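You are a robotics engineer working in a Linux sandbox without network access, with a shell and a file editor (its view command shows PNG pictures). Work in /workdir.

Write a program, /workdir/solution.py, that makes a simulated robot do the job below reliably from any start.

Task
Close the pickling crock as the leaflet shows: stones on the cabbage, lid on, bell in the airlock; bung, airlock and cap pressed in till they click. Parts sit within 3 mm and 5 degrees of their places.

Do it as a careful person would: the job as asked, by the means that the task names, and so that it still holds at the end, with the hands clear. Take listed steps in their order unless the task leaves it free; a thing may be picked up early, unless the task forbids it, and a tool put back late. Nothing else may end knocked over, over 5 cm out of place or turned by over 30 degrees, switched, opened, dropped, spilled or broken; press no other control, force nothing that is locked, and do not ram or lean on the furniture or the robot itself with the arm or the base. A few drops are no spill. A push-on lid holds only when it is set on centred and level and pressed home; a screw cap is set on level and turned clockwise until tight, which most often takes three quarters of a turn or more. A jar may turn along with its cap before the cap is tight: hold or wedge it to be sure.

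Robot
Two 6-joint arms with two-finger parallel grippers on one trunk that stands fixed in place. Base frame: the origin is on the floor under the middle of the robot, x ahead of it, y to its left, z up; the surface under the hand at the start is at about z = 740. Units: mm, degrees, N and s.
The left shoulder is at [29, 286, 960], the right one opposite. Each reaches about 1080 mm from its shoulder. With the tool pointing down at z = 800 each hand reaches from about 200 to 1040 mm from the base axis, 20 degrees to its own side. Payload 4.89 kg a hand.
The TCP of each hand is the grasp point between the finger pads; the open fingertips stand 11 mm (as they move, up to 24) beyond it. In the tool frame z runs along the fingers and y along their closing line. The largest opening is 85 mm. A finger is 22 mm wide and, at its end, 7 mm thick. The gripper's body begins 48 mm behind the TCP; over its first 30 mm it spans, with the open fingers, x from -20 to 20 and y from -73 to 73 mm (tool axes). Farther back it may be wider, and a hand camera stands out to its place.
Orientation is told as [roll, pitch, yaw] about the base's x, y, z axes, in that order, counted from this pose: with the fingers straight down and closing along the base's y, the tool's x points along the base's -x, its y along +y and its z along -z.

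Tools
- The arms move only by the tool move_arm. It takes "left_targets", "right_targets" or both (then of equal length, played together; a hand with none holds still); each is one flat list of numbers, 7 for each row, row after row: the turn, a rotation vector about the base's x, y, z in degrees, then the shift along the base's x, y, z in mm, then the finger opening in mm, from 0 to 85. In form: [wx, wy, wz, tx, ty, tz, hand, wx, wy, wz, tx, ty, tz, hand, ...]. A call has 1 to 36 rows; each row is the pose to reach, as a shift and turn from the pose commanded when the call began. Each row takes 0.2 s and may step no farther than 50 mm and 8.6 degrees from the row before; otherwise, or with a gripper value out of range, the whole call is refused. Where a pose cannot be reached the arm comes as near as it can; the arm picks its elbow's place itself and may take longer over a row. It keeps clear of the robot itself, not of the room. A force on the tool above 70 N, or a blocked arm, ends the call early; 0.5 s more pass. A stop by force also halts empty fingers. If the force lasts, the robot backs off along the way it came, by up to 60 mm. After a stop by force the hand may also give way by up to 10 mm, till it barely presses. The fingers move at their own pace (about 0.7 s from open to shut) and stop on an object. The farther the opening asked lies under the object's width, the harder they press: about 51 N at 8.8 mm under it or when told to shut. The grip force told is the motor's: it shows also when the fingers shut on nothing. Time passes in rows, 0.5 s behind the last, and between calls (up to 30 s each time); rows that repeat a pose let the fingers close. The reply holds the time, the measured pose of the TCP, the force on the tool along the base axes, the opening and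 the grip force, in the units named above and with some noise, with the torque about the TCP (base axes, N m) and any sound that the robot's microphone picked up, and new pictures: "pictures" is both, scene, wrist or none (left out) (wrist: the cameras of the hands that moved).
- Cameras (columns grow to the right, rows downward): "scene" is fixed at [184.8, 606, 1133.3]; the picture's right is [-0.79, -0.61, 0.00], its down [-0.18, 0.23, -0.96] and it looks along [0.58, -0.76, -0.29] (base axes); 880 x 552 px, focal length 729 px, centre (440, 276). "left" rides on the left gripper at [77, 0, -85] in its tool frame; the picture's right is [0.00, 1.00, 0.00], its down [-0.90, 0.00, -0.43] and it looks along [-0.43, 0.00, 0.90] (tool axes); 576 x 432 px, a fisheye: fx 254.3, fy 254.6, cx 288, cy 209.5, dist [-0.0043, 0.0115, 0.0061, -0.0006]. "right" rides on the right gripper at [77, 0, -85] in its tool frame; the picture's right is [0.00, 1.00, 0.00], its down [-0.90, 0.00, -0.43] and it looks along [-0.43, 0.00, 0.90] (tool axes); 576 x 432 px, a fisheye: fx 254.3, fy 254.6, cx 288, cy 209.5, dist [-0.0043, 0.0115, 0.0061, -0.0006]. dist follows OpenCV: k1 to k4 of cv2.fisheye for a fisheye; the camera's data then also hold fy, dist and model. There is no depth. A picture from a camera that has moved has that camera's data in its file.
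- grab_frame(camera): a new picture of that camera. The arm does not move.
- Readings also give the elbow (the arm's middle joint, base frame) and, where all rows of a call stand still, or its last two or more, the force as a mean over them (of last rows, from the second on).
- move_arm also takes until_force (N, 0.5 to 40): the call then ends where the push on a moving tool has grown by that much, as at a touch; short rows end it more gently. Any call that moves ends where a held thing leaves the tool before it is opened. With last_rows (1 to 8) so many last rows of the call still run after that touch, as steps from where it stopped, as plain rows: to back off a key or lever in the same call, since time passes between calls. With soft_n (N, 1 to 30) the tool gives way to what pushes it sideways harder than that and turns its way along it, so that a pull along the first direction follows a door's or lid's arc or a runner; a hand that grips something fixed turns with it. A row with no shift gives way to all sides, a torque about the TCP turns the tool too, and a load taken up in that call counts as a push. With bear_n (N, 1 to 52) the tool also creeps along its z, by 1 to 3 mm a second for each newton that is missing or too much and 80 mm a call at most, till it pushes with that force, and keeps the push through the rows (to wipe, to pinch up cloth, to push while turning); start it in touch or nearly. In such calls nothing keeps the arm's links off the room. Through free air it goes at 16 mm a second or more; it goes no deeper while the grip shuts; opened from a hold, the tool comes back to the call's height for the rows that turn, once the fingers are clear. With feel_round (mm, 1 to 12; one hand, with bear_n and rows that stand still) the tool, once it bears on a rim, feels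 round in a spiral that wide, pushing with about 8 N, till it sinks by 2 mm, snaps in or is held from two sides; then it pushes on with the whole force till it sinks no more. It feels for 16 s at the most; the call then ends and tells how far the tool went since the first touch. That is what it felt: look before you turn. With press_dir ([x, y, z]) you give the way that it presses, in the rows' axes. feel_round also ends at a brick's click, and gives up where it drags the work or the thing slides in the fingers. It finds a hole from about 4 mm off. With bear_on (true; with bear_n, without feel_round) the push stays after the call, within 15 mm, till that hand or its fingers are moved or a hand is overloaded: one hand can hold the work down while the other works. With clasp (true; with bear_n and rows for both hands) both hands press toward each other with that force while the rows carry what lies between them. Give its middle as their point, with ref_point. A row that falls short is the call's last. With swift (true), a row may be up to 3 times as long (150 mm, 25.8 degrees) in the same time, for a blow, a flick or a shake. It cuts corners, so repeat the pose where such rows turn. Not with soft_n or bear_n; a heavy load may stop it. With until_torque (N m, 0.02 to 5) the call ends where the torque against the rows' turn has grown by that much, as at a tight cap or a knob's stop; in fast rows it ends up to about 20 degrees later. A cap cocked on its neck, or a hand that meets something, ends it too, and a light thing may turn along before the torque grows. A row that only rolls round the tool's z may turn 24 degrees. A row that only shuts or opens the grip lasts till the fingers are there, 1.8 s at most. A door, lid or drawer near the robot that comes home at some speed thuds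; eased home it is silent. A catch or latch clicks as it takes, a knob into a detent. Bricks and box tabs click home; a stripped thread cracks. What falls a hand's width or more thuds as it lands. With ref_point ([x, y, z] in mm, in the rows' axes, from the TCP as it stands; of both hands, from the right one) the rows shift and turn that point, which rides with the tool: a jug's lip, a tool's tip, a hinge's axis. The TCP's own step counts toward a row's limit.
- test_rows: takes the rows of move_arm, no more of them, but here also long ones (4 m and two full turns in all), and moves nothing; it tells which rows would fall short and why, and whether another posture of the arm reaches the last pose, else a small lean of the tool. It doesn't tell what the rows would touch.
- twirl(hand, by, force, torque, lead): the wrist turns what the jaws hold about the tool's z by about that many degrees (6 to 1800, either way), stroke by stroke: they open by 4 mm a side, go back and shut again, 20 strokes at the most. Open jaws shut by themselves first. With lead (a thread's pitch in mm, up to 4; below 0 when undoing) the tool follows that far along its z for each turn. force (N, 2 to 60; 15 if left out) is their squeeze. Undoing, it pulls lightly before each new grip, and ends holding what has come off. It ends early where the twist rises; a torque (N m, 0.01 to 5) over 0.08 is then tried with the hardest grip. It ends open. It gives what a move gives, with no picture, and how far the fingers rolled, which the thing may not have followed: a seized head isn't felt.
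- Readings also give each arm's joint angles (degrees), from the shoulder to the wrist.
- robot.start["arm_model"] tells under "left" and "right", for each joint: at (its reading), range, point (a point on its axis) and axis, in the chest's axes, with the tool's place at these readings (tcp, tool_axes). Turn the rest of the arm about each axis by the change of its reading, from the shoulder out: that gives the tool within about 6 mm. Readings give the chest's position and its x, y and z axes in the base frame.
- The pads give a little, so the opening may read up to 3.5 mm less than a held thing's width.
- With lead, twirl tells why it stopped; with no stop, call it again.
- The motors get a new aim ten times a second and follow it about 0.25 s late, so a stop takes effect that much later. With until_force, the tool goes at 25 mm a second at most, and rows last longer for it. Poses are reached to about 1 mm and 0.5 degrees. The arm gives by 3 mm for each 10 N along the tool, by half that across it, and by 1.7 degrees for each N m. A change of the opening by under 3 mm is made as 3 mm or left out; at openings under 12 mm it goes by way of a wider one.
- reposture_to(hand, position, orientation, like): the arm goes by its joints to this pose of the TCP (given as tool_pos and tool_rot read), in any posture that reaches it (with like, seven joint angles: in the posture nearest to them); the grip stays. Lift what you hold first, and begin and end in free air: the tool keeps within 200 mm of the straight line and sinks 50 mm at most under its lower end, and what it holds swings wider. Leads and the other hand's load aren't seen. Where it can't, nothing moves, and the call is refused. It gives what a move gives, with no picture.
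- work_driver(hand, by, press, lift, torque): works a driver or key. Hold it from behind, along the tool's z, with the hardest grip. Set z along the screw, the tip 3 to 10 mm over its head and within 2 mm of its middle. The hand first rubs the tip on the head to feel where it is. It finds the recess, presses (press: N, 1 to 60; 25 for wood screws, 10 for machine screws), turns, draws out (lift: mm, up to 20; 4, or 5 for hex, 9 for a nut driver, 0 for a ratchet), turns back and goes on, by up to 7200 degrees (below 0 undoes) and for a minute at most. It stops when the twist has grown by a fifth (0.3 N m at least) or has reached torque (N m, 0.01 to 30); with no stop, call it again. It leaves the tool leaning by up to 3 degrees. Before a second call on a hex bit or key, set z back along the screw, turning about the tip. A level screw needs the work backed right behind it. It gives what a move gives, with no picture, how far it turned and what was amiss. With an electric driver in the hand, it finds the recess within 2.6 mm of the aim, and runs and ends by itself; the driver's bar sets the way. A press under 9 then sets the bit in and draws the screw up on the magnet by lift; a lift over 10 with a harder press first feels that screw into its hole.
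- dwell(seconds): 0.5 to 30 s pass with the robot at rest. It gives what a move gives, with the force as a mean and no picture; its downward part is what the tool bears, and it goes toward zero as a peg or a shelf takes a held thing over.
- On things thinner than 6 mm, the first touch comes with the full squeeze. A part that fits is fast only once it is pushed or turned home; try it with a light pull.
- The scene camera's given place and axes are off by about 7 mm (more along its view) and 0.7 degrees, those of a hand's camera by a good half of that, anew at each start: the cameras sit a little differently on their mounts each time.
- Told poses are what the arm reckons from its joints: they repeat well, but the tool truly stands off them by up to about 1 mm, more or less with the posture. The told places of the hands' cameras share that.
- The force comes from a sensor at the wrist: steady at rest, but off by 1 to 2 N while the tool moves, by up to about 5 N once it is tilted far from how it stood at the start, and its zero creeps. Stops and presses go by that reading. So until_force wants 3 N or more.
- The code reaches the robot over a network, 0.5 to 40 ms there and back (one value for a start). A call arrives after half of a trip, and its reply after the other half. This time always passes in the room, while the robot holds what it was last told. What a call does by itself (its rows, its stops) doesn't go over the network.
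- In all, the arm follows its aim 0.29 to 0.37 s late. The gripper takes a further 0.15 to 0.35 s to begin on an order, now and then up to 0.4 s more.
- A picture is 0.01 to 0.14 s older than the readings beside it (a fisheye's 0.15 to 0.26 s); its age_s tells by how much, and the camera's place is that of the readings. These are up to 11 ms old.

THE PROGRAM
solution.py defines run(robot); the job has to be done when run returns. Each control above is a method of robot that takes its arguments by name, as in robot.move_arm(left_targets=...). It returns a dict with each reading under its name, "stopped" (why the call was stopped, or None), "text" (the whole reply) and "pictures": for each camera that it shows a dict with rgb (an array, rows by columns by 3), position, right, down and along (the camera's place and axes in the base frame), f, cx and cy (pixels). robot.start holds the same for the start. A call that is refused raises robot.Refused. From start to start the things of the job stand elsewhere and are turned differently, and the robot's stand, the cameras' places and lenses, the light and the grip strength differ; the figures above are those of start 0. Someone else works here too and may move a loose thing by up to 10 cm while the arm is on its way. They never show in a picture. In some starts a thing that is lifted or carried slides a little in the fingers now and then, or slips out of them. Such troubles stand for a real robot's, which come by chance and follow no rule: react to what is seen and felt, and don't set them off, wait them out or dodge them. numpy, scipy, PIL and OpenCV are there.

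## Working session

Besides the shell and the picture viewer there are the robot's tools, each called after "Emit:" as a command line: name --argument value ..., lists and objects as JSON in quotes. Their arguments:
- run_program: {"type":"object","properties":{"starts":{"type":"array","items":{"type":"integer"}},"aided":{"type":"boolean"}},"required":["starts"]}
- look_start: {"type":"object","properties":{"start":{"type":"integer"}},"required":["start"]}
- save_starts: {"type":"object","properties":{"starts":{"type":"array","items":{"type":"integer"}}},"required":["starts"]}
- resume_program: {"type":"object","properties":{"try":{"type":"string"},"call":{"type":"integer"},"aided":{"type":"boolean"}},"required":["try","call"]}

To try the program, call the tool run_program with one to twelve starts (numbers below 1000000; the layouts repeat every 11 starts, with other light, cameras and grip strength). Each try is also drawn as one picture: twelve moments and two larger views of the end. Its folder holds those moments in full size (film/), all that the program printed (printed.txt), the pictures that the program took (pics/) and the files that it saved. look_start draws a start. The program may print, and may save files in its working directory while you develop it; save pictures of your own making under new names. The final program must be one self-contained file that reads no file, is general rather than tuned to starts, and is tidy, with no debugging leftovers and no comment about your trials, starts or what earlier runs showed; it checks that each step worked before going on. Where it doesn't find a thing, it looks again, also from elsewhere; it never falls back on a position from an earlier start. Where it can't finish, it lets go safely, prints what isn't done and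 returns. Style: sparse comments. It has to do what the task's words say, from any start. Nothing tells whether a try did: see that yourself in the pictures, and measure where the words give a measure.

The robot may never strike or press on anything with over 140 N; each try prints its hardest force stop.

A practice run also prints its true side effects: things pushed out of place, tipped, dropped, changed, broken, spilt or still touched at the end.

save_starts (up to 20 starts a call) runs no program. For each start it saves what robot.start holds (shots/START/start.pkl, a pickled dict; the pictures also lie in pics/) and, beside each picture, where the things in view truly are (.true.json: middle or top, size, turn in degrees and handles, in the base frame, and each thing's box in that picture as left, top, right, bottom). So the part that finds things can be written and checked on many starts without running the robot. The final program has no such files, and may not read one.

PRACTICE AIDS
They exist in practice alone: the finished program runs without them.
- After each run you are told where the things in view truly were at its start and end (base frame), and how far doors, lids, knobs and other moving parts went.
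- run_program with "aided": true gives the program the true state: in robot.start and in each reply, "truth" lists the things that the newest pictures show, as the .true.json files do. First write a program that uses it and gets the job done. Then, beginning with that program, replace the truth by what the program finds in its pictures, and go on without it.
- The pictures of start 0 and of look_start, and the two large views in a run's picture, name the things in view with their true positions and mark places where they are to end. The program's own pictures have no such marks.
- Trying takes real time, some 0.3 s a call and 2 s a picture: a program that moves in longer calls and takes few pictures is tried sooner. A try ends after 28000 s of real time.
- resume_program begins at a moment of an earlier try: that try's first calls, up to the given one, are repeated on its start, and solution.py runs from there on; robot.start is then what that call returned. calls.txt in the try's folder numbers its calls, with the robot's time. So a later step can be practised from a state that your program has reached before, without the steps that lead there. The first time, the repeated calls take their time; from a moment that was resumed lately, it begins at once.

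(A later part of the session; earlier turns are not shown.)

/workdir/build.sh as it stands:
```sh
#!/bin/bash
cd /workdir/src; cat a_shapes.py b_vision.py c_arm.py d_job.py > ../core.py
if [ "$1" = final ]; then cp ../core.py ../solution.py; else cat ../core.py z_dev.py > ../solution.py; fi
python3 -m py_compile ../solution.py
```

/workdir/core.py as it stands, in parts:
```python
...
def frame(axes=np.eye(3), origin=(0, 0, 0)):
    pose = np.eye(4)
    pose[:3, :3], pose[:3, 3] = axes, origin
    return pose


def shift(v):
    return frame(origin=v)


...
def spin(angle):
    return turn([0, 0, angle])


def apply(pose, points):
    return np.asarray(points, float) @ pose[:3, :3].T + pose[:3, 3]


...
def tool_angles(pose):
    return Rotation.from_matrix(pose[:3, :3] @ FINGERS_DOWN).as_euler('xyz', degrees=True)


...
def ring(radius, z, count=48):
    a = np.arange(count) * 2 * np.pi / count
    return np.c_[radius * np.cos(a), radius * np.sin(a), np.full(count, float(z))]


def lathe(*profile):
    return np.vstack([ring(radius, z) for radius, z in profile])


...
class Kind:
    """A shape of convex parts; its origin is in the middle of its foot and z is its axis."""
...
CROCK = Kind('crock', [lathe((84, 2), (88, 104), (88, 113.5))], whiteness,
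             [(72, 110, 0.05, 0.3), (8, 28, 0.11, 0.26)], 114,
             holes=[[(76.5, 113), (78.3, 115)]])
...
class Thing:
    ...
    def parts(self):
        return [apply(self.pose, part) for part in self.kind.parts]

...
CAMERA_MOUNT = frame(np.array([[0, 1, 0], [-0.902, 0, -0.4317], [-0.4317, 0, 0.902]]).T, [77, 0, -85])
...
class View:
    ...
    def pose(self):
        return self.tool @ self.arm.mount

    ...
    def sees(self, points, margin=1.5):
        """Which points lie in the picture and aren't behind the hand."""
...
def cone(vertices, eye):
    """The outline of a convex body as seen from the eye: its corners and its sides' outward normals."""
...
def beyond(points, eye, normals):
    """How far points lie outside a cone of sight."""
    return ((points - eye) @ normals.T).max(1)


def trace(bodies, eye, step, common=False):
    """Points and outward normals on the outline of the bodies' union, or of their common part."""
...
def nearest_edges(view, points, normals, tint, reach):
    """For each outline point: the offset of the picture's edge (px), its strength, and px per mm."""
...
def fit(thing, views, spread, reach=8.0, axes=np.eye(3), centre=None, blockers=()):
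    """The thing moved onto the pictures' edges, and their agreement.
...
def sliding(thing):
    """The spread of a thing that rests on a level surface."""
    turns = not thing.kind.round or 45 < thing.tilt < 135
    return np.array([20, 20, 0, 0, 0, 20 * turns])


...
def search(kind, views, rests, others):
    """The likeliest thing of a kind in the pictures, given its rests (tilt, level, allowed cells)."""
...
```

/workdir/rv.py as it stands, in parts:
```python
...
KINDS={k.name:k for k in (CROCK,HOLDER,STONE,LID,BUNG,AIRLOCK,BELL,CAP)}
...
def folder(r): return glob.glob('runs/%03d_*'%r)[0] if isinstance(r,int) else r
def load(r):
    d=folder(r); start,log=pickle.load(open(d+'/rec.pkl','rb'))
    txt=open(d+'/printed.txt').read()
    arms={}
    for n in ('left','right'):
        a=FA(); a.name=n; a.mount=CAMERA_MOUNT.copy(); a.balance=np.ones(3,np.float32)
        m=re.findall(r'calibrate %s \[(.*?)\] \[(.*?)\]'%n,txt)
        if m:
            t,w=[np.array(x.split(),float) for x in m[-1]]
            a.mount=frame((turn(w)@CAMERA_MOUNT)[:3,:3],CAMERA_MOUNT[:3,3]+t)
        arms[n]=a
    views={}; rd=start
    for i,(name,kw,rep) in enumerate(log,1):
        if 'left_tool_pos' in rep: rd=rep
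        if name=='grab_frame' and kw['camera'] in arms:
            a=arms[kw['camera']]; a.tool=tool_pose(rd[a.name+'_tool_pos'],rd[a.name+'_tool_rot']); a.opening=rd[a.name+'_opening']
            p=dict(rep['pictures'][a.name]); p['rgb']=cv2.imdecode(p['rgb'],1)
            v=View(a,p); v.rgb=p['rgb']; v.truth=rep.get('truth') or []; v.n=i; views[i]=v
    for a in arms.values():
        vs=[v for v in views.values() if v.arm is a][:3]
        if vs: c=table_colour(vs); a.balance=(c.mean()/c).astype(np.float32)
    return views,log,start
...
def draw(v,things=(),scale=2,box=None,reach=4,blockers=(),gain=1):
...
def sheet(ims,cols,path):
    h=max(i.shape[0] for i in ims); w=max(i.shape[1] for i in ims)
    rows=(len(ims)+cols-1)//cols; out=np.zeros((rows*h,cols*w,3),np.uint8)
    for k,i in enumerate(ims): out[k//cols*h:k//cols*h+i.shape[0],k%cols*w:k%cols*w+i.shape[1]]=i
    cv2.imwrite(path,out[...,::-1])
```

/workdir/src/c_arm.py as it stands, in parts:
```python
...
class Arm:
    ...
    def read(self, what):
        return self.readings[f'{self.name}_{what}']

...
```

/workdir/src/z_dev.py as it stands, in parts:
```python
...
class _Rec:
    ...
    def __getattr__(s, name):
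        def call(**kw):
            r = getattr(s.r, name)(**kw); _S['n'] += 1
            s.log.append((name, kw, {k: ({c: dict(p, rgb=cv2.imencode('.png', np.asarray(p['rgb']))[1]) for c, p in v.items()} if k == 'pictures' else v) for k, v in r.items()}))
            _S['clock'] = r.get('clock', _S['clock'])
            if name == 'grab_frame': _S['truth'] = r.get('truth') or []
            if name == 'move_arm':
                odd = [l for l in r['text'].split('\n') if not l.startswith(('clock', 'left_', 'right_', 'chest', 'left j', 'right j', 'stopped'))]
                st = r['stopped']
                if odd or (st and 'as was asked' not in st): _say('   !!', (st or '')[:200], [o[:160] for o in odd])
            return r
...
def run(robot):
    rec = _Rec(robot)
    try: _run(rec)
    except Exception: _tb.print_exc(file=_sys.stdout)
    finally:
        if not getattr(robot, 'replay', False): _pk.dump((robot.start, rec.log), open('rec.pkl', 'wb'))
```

View /workdir/v/a.png

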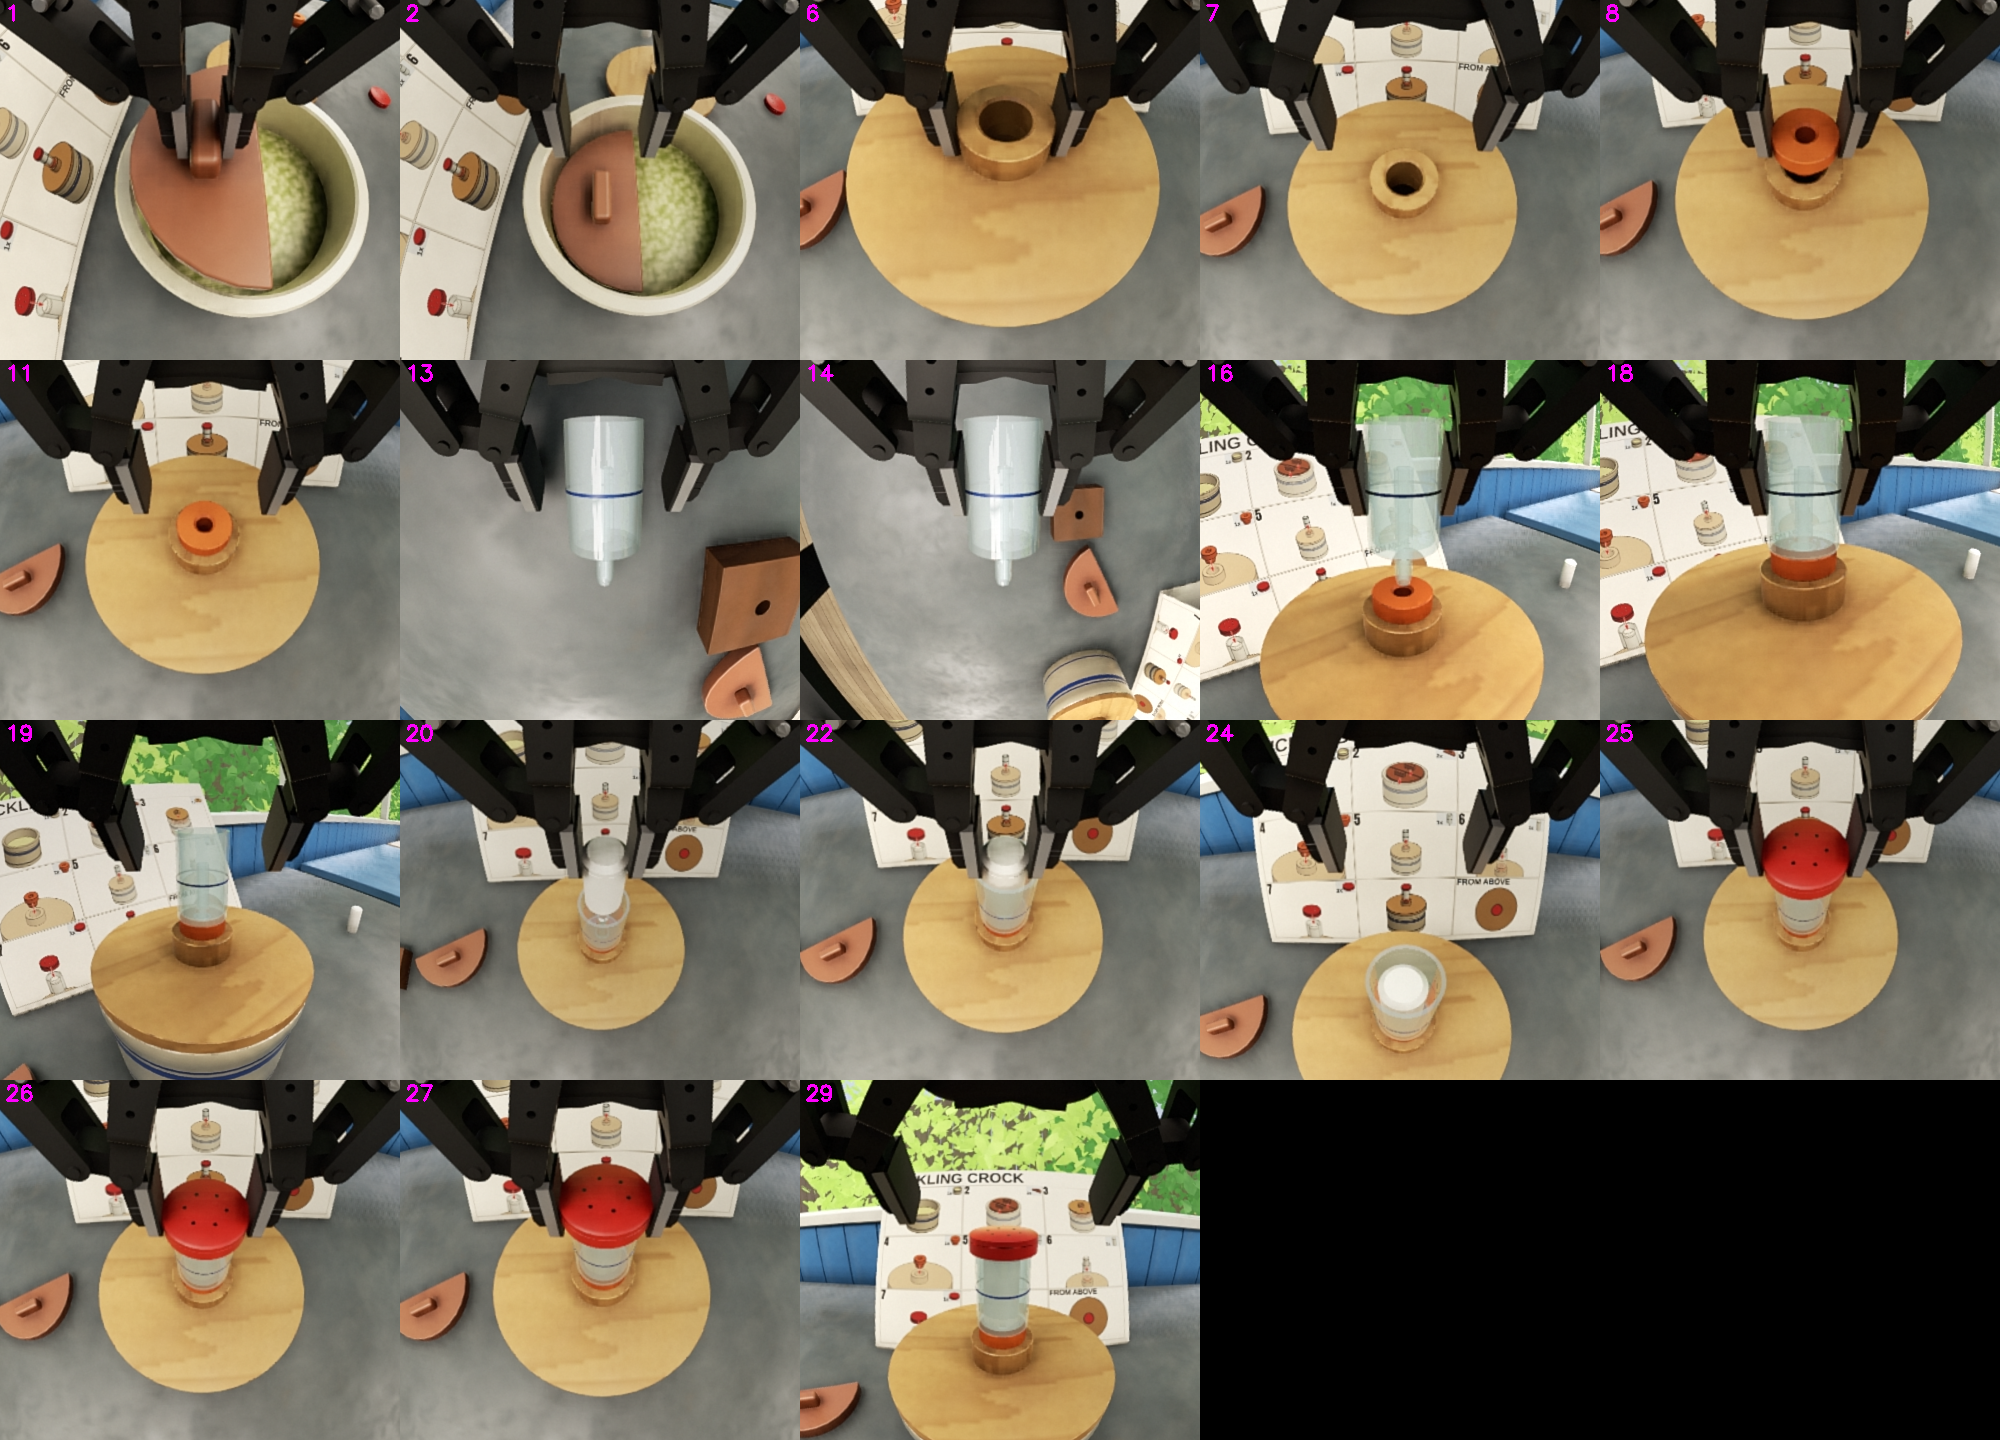

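```bash
cd /workdir && ls -la runs/010_start0 | head -20; ls runs/010_start0/pics | head -12; ls runs/010_start0/pics | wc -l; ls -la runs/007_start0 runs/009_start0; head -c 1500 runs/010_start0/calls.txt; cat runs/010_start0/pics/$(ls runs/010_start0/pics | grep json | sed -n 12p); du -sh runs/*; df -h .
```

```text
total 1824
drwxr-xr-x 4 agent agent    4096 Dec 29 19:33 .
drwxr-xr-x 8 agent agent    4096 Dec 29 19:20 ..
-rw-r--r-- 1 agent agent    8989 Jan  1  1970 calls.txt
drwxr-xr-x 2 agent agent    4096 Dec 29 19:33 film
-rw-r--r-- 1 agent agent 1735218 Jan  1  1970 film.png
drwxr-xr-x 2 agent agent   12288 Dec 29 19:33 pics
-rw-r--r-- 1 agent agent   21387 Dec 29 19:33 printed.txt
-rw-r--r-- 1 agent agent   61696 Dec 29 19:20 solution.py
000_left.json
000_left.png
000_right.json
000_right.png
000_scene.json
000_scene.png
002_left.json
002_left.png
006_left.json
006_left.png
008_left.json
008_left.png
304
runs/007_start0:
total 23776
drwxr-xr-x 4 agent agent     4096 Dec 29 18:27 .
drwxr-xr-x 8 agent agent     4096 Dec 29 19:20 ..
-rw-r--r-- 1 agent agent     4145 Jan  1  1970 calls.txt
drwxr-xr-x 2 agent agent     4096 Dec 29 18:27 film
-rw-r--r-- 1 agent agent  1737194 Jan  1  1970 film.png
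-rw-r--r-- 1 agent agent 22553297 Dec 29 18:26 log.pkl
drwxr-xr-x 2 agent agent     4096 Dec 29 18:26 pics
-rw-r--r-- 1 agent agent    16320 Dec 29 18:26 printed.txt
-rw-r--r-- 1 agent agent     5634 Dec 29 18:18 solution.py

runs/009_start0:
total 1084
drwxr-xr-x 4 agent agent    4096 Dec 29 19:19 .
drwxr-xr-x 8 agent agent    4096 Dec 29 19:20 ..
drwxr-xr-x 2 agent agent    4096 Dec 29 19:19 film
-rw-r--r-- 1 agent agent 1021286 Jan  1  1970 film.png
drwxr-xr-x 2 agent agent    4096 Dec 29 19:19 pics
-rw-r--r-- 1 agent agent    1195 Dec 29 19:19 printed.txt
-rw-r--r-- 1 agent agent   61711 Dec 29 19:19 solution.py
1 2.5 s move_arm
2 2.5 s grab_frame
3 4.6 s move_arm
4 7.1 s move_arm
5 7.1 s grab_frame
6 9.4 s move_arm
7 9.4 s grab_frame
8 12.3 s move_arm
9 14.4 s move_arm
10 14.4 s grab_frame
11 16.9 s move_arm
12 16.9 s grab_frame
13 19.3 s move_arm
14 19.3 s grab_frame
15 25.2 s move_arm
16 25.2 s grab_frame
17 28.5 s move_arm
18 28.5 s grab_frame
19 31.8 s move_arm
20 31.8 s grab_frame
21 34.9 s move_arm
22 34.9 s grab_frame
23 38.2 s move_arm
24 41.6 s move_arm
25 41.6 s grab_frame
26 45.0 s move_arm
27 45.0 s grab_frame
28 48.3 s move_arm
29 48.3 s grab_frame
30 51.4 s move_arm
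31 51.4 s grab_frame
32 59.4 s move_arm
33 62.5 s move_arm
34 62.5 s grab_frame
35 64.8 s move_arm
36 64.8 s grab_frame
37 66.7 s move_arm
38 70.0 s move_arm
39 70.0 s grab_frame
40 73.6 s move_arm
41 73.6 s grab_frame
42 75.1 s move_arm
43 77.3 s move_arm
44 79.2 s move_arm
45 80.5 s move_arm
46 80.5 s grab_frame
47 83.2 s move_arm
48 83.2 s grab_frame
49 86.3 s move_arm
50 86.3 s grab_frame
51 91.0 s move_arm
52 91.0 s grab_frame
53 92.1 s move_arm
54 94.4 s move_arm
55 94.4 s grab_frame
56 96.5 s move_arm
57 100.2 s move_arm
58 100.2 s grab_frame
59 103.8 s move_arm
60 103.8 s grab_frame
61 105.3 s move_arm
62 107.7 s move_arm
63 109.5 s move_arm
64 110.8 s move_arm
65 110.8 s grab_frame
66 113.5 s move_arm
67 113.5 s grab_frame
68 116.6 s move_arm
69 116.6 s grab_frame
70 121.4 s move_arm
71 121.4 s grab_frame
72 122.5 s move_arm
73 124.7 s move_arm
74 124.7 s grab_frame
75 126.6 s move_arm
76 130.5 s m{"position": [581.1, -219.2, 970.5], "right": [-0.9988, 0.0482, 0.0048], "down": [0.0456, 0.9033, 0.4265], "along": [0.0162, 0.4262, -0.9045], "f": 254.3, "cx": 288.0, "cy": 209.5, "fy": 254.6, "dist": [-0.0043, 0.0115, 0.0061, -0.0006], "model": "fisheye", "age_s": 0.225}1.4M	runs/002_start6
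40M	runs/003_start0
38M	runs/007_start0
1.4M	runs/008_start3
6.7M	runs/009_start0
50M	runs/010_start0
Filesystem      Size  Used Avail Use% Mounted on
/dev/vda        252G  1.9G   80G   3% /
```

```bash
cd /workdir && python3 - <<'E'
p='src/z_dev.py'; s=open(p).read()
s=s.replace("dict(p, rgb=cv2.imencode('.png', np.asarray(p['rgb']))[1])","dict(p, rgb=None)")
s=s.replace("if not getattr(robot, 'replay', False): _pk.dump((robot.start, rec.log), open('rec.pkl', 'wb'))","if type(robot).__name__ != 'Replay': _pk.dump((dict(robot.start, pictures={}), rec.log), open('rec.pkl', 'wb'))")
open(p,'w').write(s)
p='rv.py'; s=open(p).read()
s=s.replace("p['rgb']=cv2.imdecode(p['rgb'],1)","p['rgb']=cv2.imread(d+'/pics/%03d_%s.png'%(i,a.name))[...,::-1].copy()")
s=s.replace("""    d=folder(r); start,log=pickle.load(open(d+'/rec.pkl','rb'))
""","""    d=folder(r)
    import os,json
    if os.path.exists(d+'/rec.pkl'): start,log=pickle.load(open(d+'/rec.pkl','rb'))
    else:
        start={}; log=[('x',{},{})]*500
        for f in sorted(glob.glob(d+'/pics/*.json')):
            n,c=os.path.basename(f)[:-5].split('_'); n=int(n)
            if not n: continue
            p=json.load(open(f)); T=frame(np.array([p['right'],p['down'],p['along']]).T,p['position'])@inv(CAMERA_MOUNT)
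            log[n-1]=('grab_frame',{'camera':c},{'pictures':{c:p},'left_tool_pos':0,c+'_tool_pos':T[:3,3],c+'_tool_rot':tool_angles(T),c+'_opening':85})
""")
open(p,'w').write(s)
E
./build.sh; python3 - <<'E'
from rv import *
V,log,st=load(10)
cr=Thing(CROCK,shift([823,-172,740]))
for n,o in ((39,14),(157,85),(178,44),(330,44)): V[n].opening=o
ims=[draw(V[n],[cr],2,(60,60,520,420)) for n in (39,157,178,330)]
sheet(ims,2,'v/a.png')
E
```

```text
Traceback (most recent call last):
  File "<stdin>", line 4, in <module>
KeyError: 178
```

View /workdir/v/a.png

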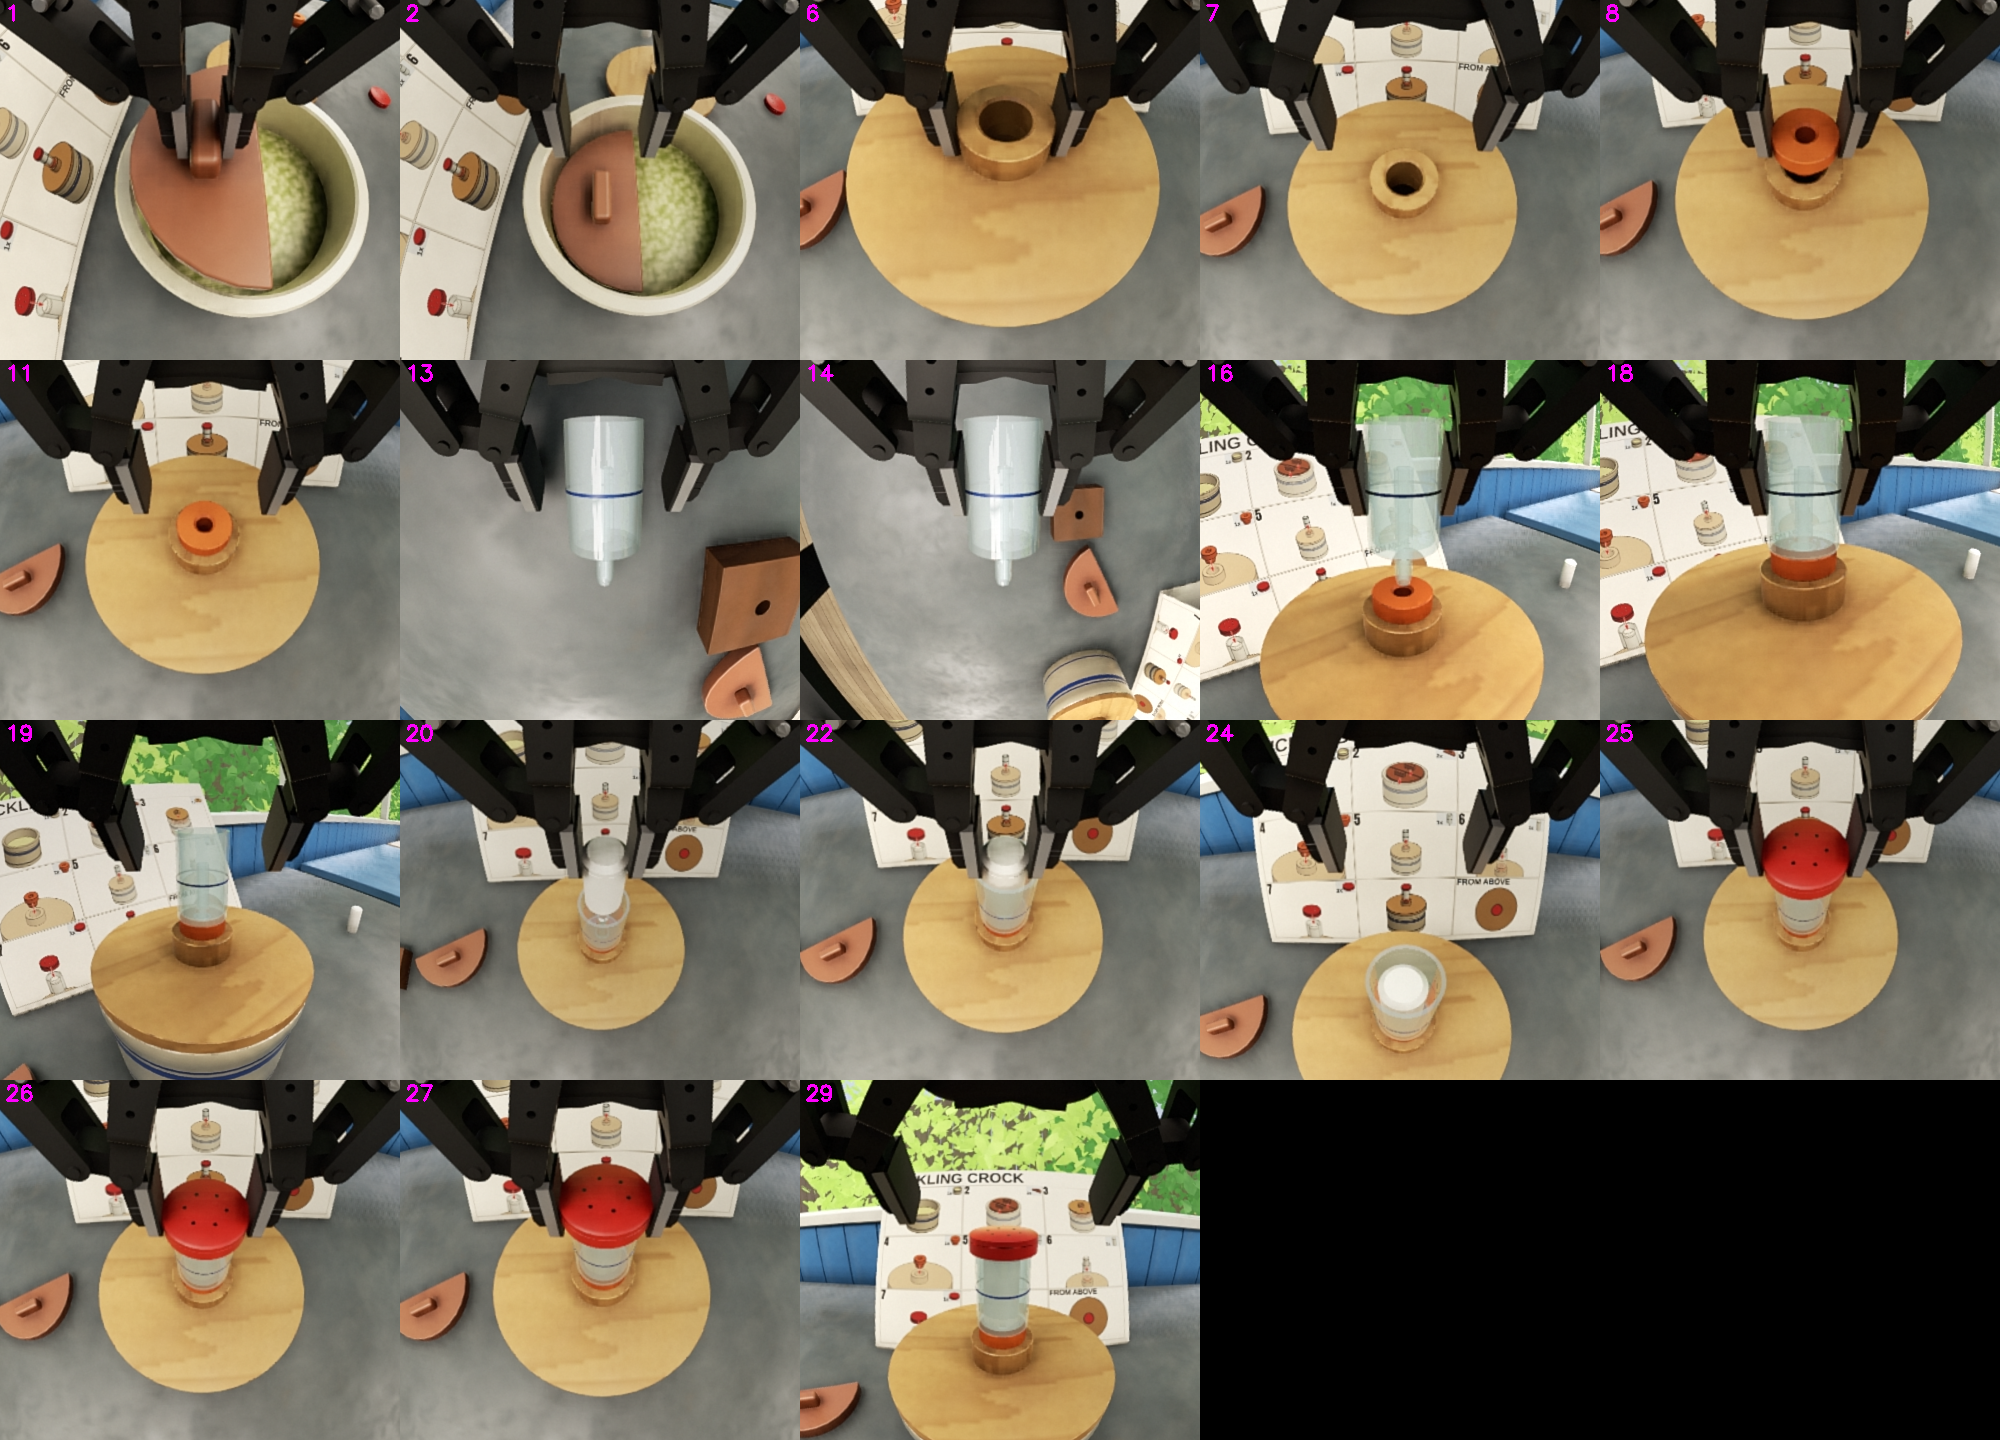

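```bash
cd /workdir && rm v/a.png; ls runs/010_start0/pics | grep png | tr '\n' ' '; grep -n -B1 -A1 "^17[6-9] " runs/010_start0/calls.txt
```

```text
000_left.png 000_right.png 000_scene.png 002_left.png 006_left.png 008_left.png 012_right.png 014_right.png 017_right.png 020_right.png 022_right.png 025_right.png 027_right.png 031_left.png 034_left.png 036_left.png 039_left.png 043_right.png 046_right.png 050_right.png 052_right.png 059_right.png 061_right.png 064_right.png 066_right.png 070_right.png 074_right.png 076_right.png 082_right.png 085_right.png 087_right.png 090_right.png 093_right.png 097_right.png 099_right.png 105_right.png 107_right.png 110_right.png 112_right.png 114_right.png 118_right.png 120_right.png 126_right.png 128_right.png 131_right.png 133_right.png 135_right.png 139_right.png 141_right.png 147_right.png 149_right.png 151_right.png 154_right.png 157_right.png 160_right.png 163_right.png 168_right.png 170_right.png 173_right.png 175_right.png 177_right.png 181_right.png 183_right.png 188_right.png 191_right.png 193_right.png 196_right.png 198_right.png 204_right.png 206_right.png 208_right.png 211_right.png 214_right.png 217_right.png 219_right.png 222_right.png 225_right.png 228_right.png 230_right.png 236_right.png 238_right.png 240_right.png 242_right.png 244_right.png 248_right.png 250_right.png 253_right.png 256_right.png 259_right.png 261_right.png 265_right.png 267_right.png 272_right.png 274_right.png 276_right.png 278_right.png 281_right.png 284_right.png 286_right.png 291_right.png 293_right.png 295_right.png 298_right.png 300_right.png 303_right.png 305_right.png 310_right.png 312_right.png 315_right.png 317_right.png 319_right.png 322_right.png 324_right.png 327_right.png 329_right.png 332_right.png 336_right.png 339_right.png 341_right.png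 344_right.png 346_right.png 349_right.png 351_right.png 355_right.png 361_right.png 363_right.png 365_right.png 367_right.png 369_right.png 372_right.png 374_right.png 380_right.png 382_right.png 384_right.png 387_right.png 389_right.png 391_right.png 404_right.png 407_left.png 410_left.png 414_left.png 416_left.png 432_left.png 436_right.png 438_right.png 441_right.png 443_right.png 448_right.png 450_right.png 452_right.png 456_right.png 467_right.png 175-175 288.1 s grab_frame
176:176 290.0 s move_arm
177:177 292.1 s move_arm
178:178 292.1 s grab_frame
179:179 294.7 s move_arm
180-180 294.7 s grab_frame
```

```bash
cd /workdir && python3 - <<'E'
p='rv.py'; s=open(p).read()
s=s.replace("""        for f in sorted(glob.glob(d+'/pics/*.json')):
            n,c=os.path.basename(f)[:-5].split('_'); n=int(n)
            if not n: continue
""","""        nums=[int(l.split()[0]) for l in open(d+'/calls.txt') if 'grab' in l]
        for n,f in zip(nums,pics(d,'json')):
            c=os.path.basename(f)[:-5].split('_')[1]
""")
s=s.replace("def load(r):","""def pics(d,e): return sorted([f for f in glob.glob(d+'/pics/*.'+e) if '/000_' not in f and 'true' not in f],key=lambda f:int(f.split('/')[-1].split('_')[0]))
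def load(r):""")
s=s.replace("views={}; rd=start","views={}; rd=start; files=iter(pics(d,'png'))")
s=s.replace("cv2.imread(d+'/pics/%03d_%s.png'%(i,a.name))","cv2.imread(next(files))")
open(p,'w').write(s)
E
python3 - <<'E'
from rv import *
V,log,st=load(10)
cr=Thing(CROCK,shift([823,-172,740]))
for n,o in ((39,14),(157,85),(178,44),(330,44)): V[n].opening=o
ims=[draw(V[n],[cr],2,(60,60,520,420)) for n in (39,157,178,330)]
sheet(ims,2,'v/a.png')
E
```

```text
(no output)
```

View /workdir/v/a.png

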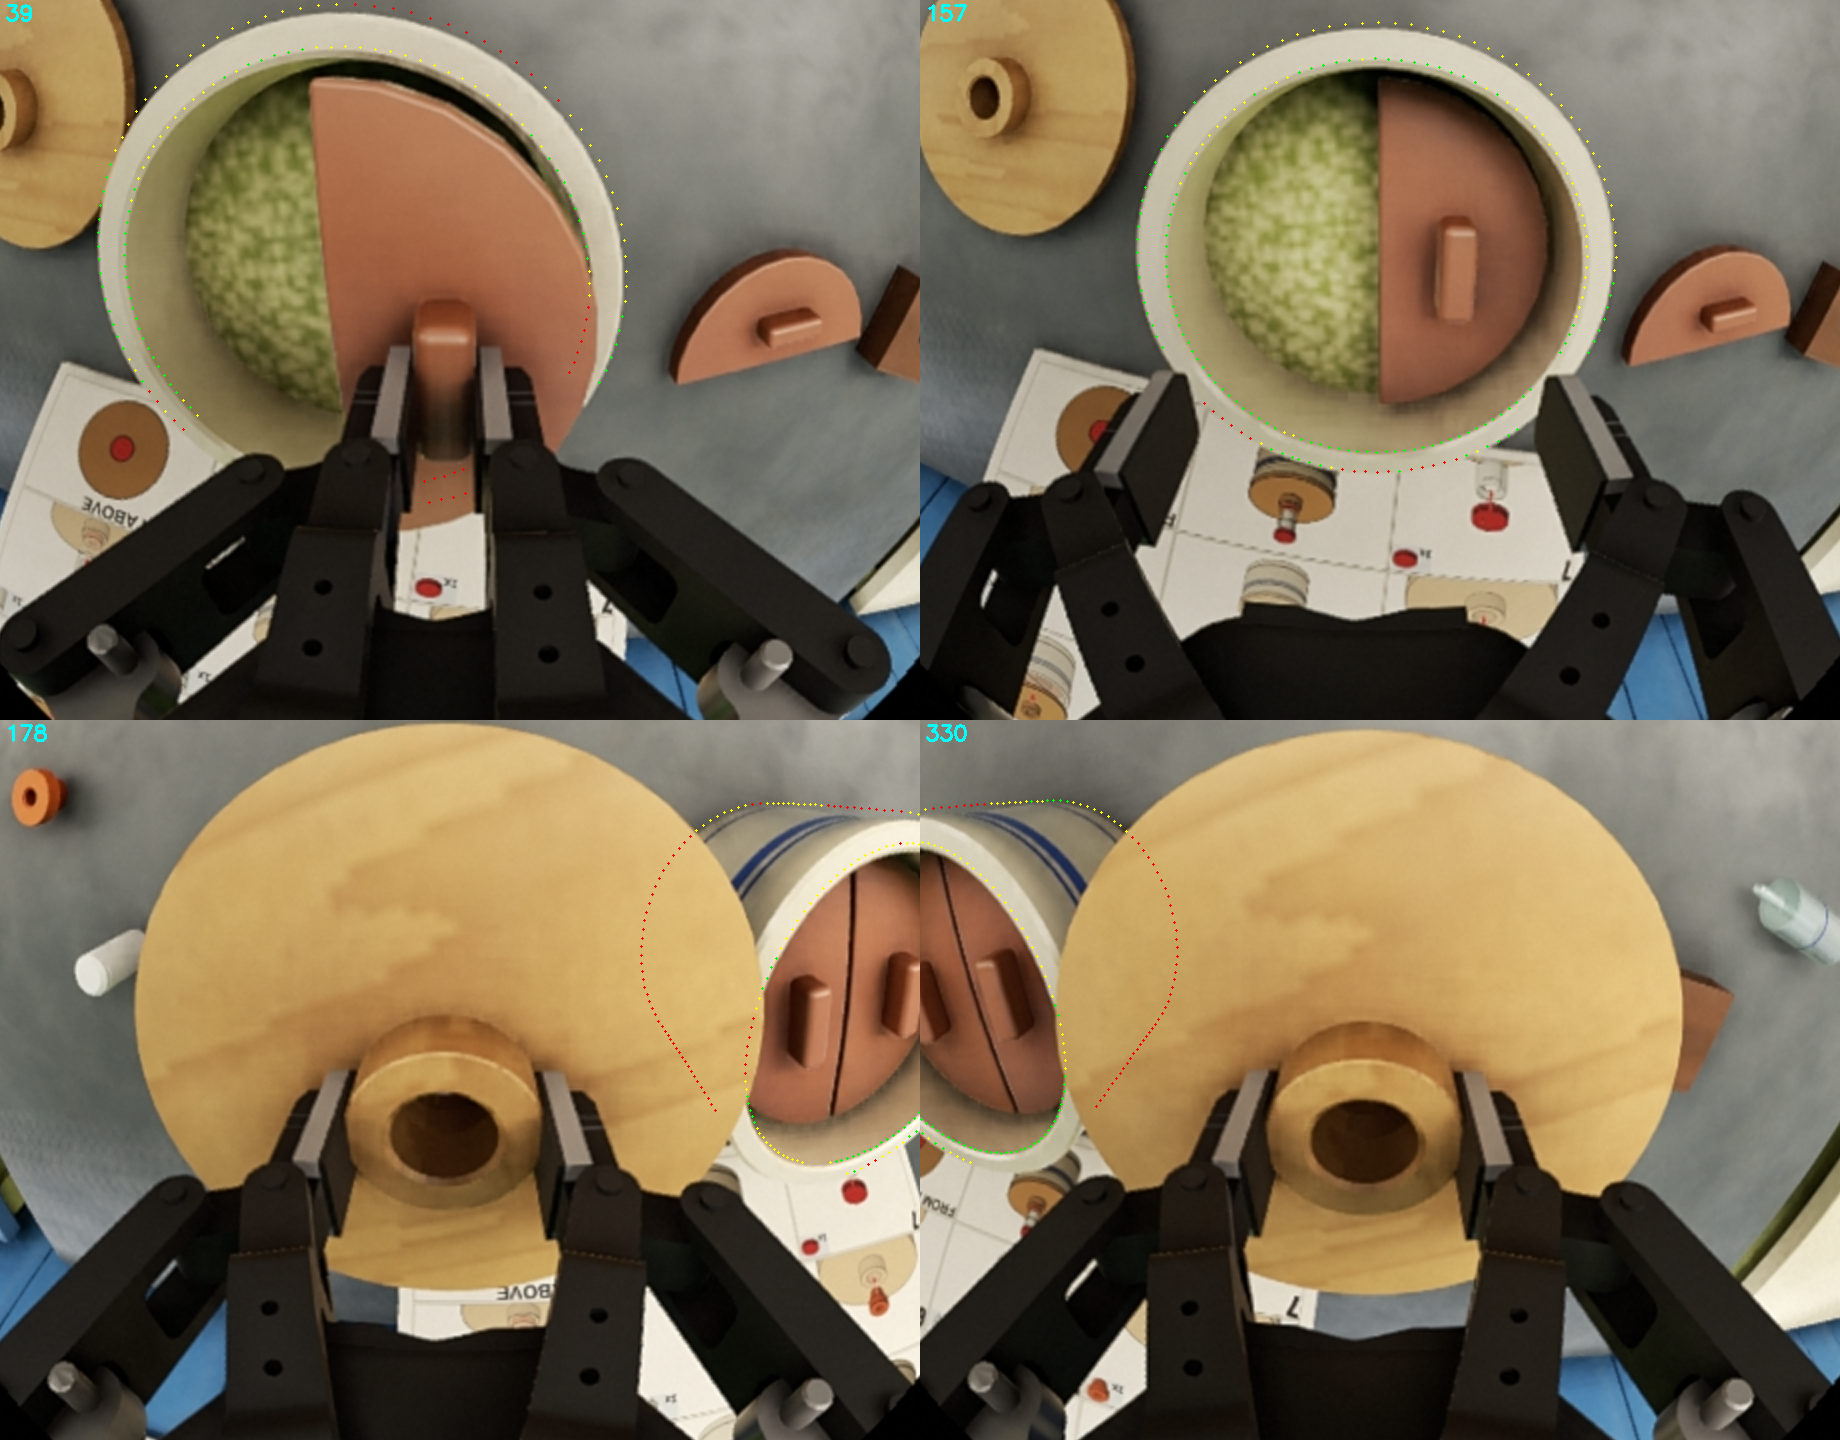

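```bash
cd /workdir && cat > fitc.py <<'E'
from rv import *
from scipy.optimize import least_squares
V,log,st=load(10)
txt=open('runs/010_start0/printed.txt').read()
sets=[]
for n in (12,14,16,18,20,22,34,48,50,157,171,46): sets.append((V[n],[]))
for n in (39,58,150,152,164,166,178,212,330):
    m=re.search(r'^ *%d .*check_hold (\w+) \[(.*?)\].* w([\d.]+)'%n,txt,re.M)
    V[n].opening=float(m[3]); k=KINDS[m[1]]; c=np.array(m[2].split(','),float)
    yaw=15 if n<160 else 195
    sets.append((V[n],[Thing(k,shift(c)@spin(yaw)@shift(-k.middle))]))
def mk(p):
    x,y,rb,r3,z3,r4,r1,z1,r2=p
    k=Kind('crock',[lathe((rb,1),(r3,z3),(r4,115))],whiteness,CROCK.colours,114,holes=[[(r1,z1),(r2,115)]])
    return Thing(k,shift([x,y,740]))
p=np.array([824.3,-172.4,82,87.5,112,86,75,112,77])
def resid(p,targets):
    th=mk(p); out=[]
    for (v,b),(P,kindof) in zip(sets,targets):
        e=v.eye
        for j,(pts,w,sc) in enumerate(P):
            if not len(pts): continue
            if j==0: d=beyond(pts,e,cone(th.parts[0],e)[1])
            else: d=np.max([beyond(pts,e,cone(apply(th.pose,ring(*r,96)),e)[1]) for r in th.kind.holes[0]],0)
            out.append(d*w*sc)
    return np.concatenate(out)
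for reach in (7,5,4,3,3):
    th=mk(p); targets=[]
    for v,b in sets:
        P=[]
        for j in (0,1):
            if j==0: pts,nr=trace(th.parts,v.eye,4); tint=whiteness
            else: pts,nr=trace([apply(th.pose,ring(*r)) for r in th.kind.holes[0]],v.eye,4,common=True); tint=darkness
            keep=v.sees(pts)
            for o in b:
                for part in o.parts: keep&=beyond(pts,v.eye,cone(part,v.eye)[1])>4
            pts,nr=pts[keep],nr[keep]
            if len(pts)==0: P.append((pts,0,0)); continue
            off,s,g=nearest_edges(v,pts,nr,tint,reach); sc=(g*nr).sum(1); k=s>3
            P.append(((pts+nr*(off/sc)[:,None])[k],1.0,sc[k]))
        targets.append((P,0))
    r=least_squares(resid,p,args=(targets,),loss='cauchy',f_scale=0.5,diff_step=1e-3); p=r.x
    print(p.round(2),np.median(abs(r.fun)).round(2),len(r.fun))
th=mk(p)
for v,b in sets:
    f,a=fit(th,[v],sliding(th),10,blockers=b); print(v.n,(f.pose[:2,3]-[823,-172]).round(1),round(a,2))
sheet([draw(v,[th],2,(100,40,576,400),blockers=b) for v,b in sets if v.n in (39,157,178,16)],2,'v/a.png')
E
python3 fitc.py
```

```text
[ 825.34 -172.16   83.47   88.17  112.76   85.93   75.89  112.5    78.99] 0.26 3064
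[ 825.35 -172.17   83.52   88.17  112.78   85.92   75.9   112.48   78.94] 0.26 3043
[ 825.35 -172.16   83.53   88.17  112.77   85.91   75.9   112.48   78.92] 0.26 3017
[ 825.35 -172.17   83.55   88.18  112.77   85.89   75.9   112.48   78.98] 0.25 2985
[ 825.35 -172.17   83.55   88.17  112.77   85.91   75.9   112.48   78.95] 0.25 2984
12 [ 1.7 -0.7] 0.85
14 [ 2.3 -0.8] 0.87
16 [ 4.  -1.9] 0.97
18 [ 4.1 -0.5] 0.75
20 [ 2.2 -0.1] 0.82
22 [ 2.4 -0.4] 0.94
34 [ 4.9 -0.5] 0.9
48 [ 1.9 -0.7] 0.96
50 [ 2.1 -0.7] 0.86
157 [ 2.1 -0.3] 0.91
171 [ 2.2 -0.1] 0.92
46 [ 4.3 -1.4] 0.77
39 [ 2.5 -0.5] 0.95
58 [ 2.3 -0.1] 0.95
150 [2.4 0.3] 0.95
152 [ 2.4 -0.2] 0.95
164 [ 2.3 -0. ] 1.0
166 [2.3 0. ] 1.0
178 [2.7 0.4] 0.87
212 [ 2.5 -0.4] 0.88
330 [ 2.2 -0.4] 0.9
```

```bash
cd /workdir && python3 - <<'E'
from rv import *
V,log,st=load(10)
ims=[draw(V[n],[],2,(170,130,410,370)) for n in (341,344,346,348,366,369,371,387,395,397,402,409)]
sheet(ims,4,'v/a.png')
E
```

```text
(no output)
```

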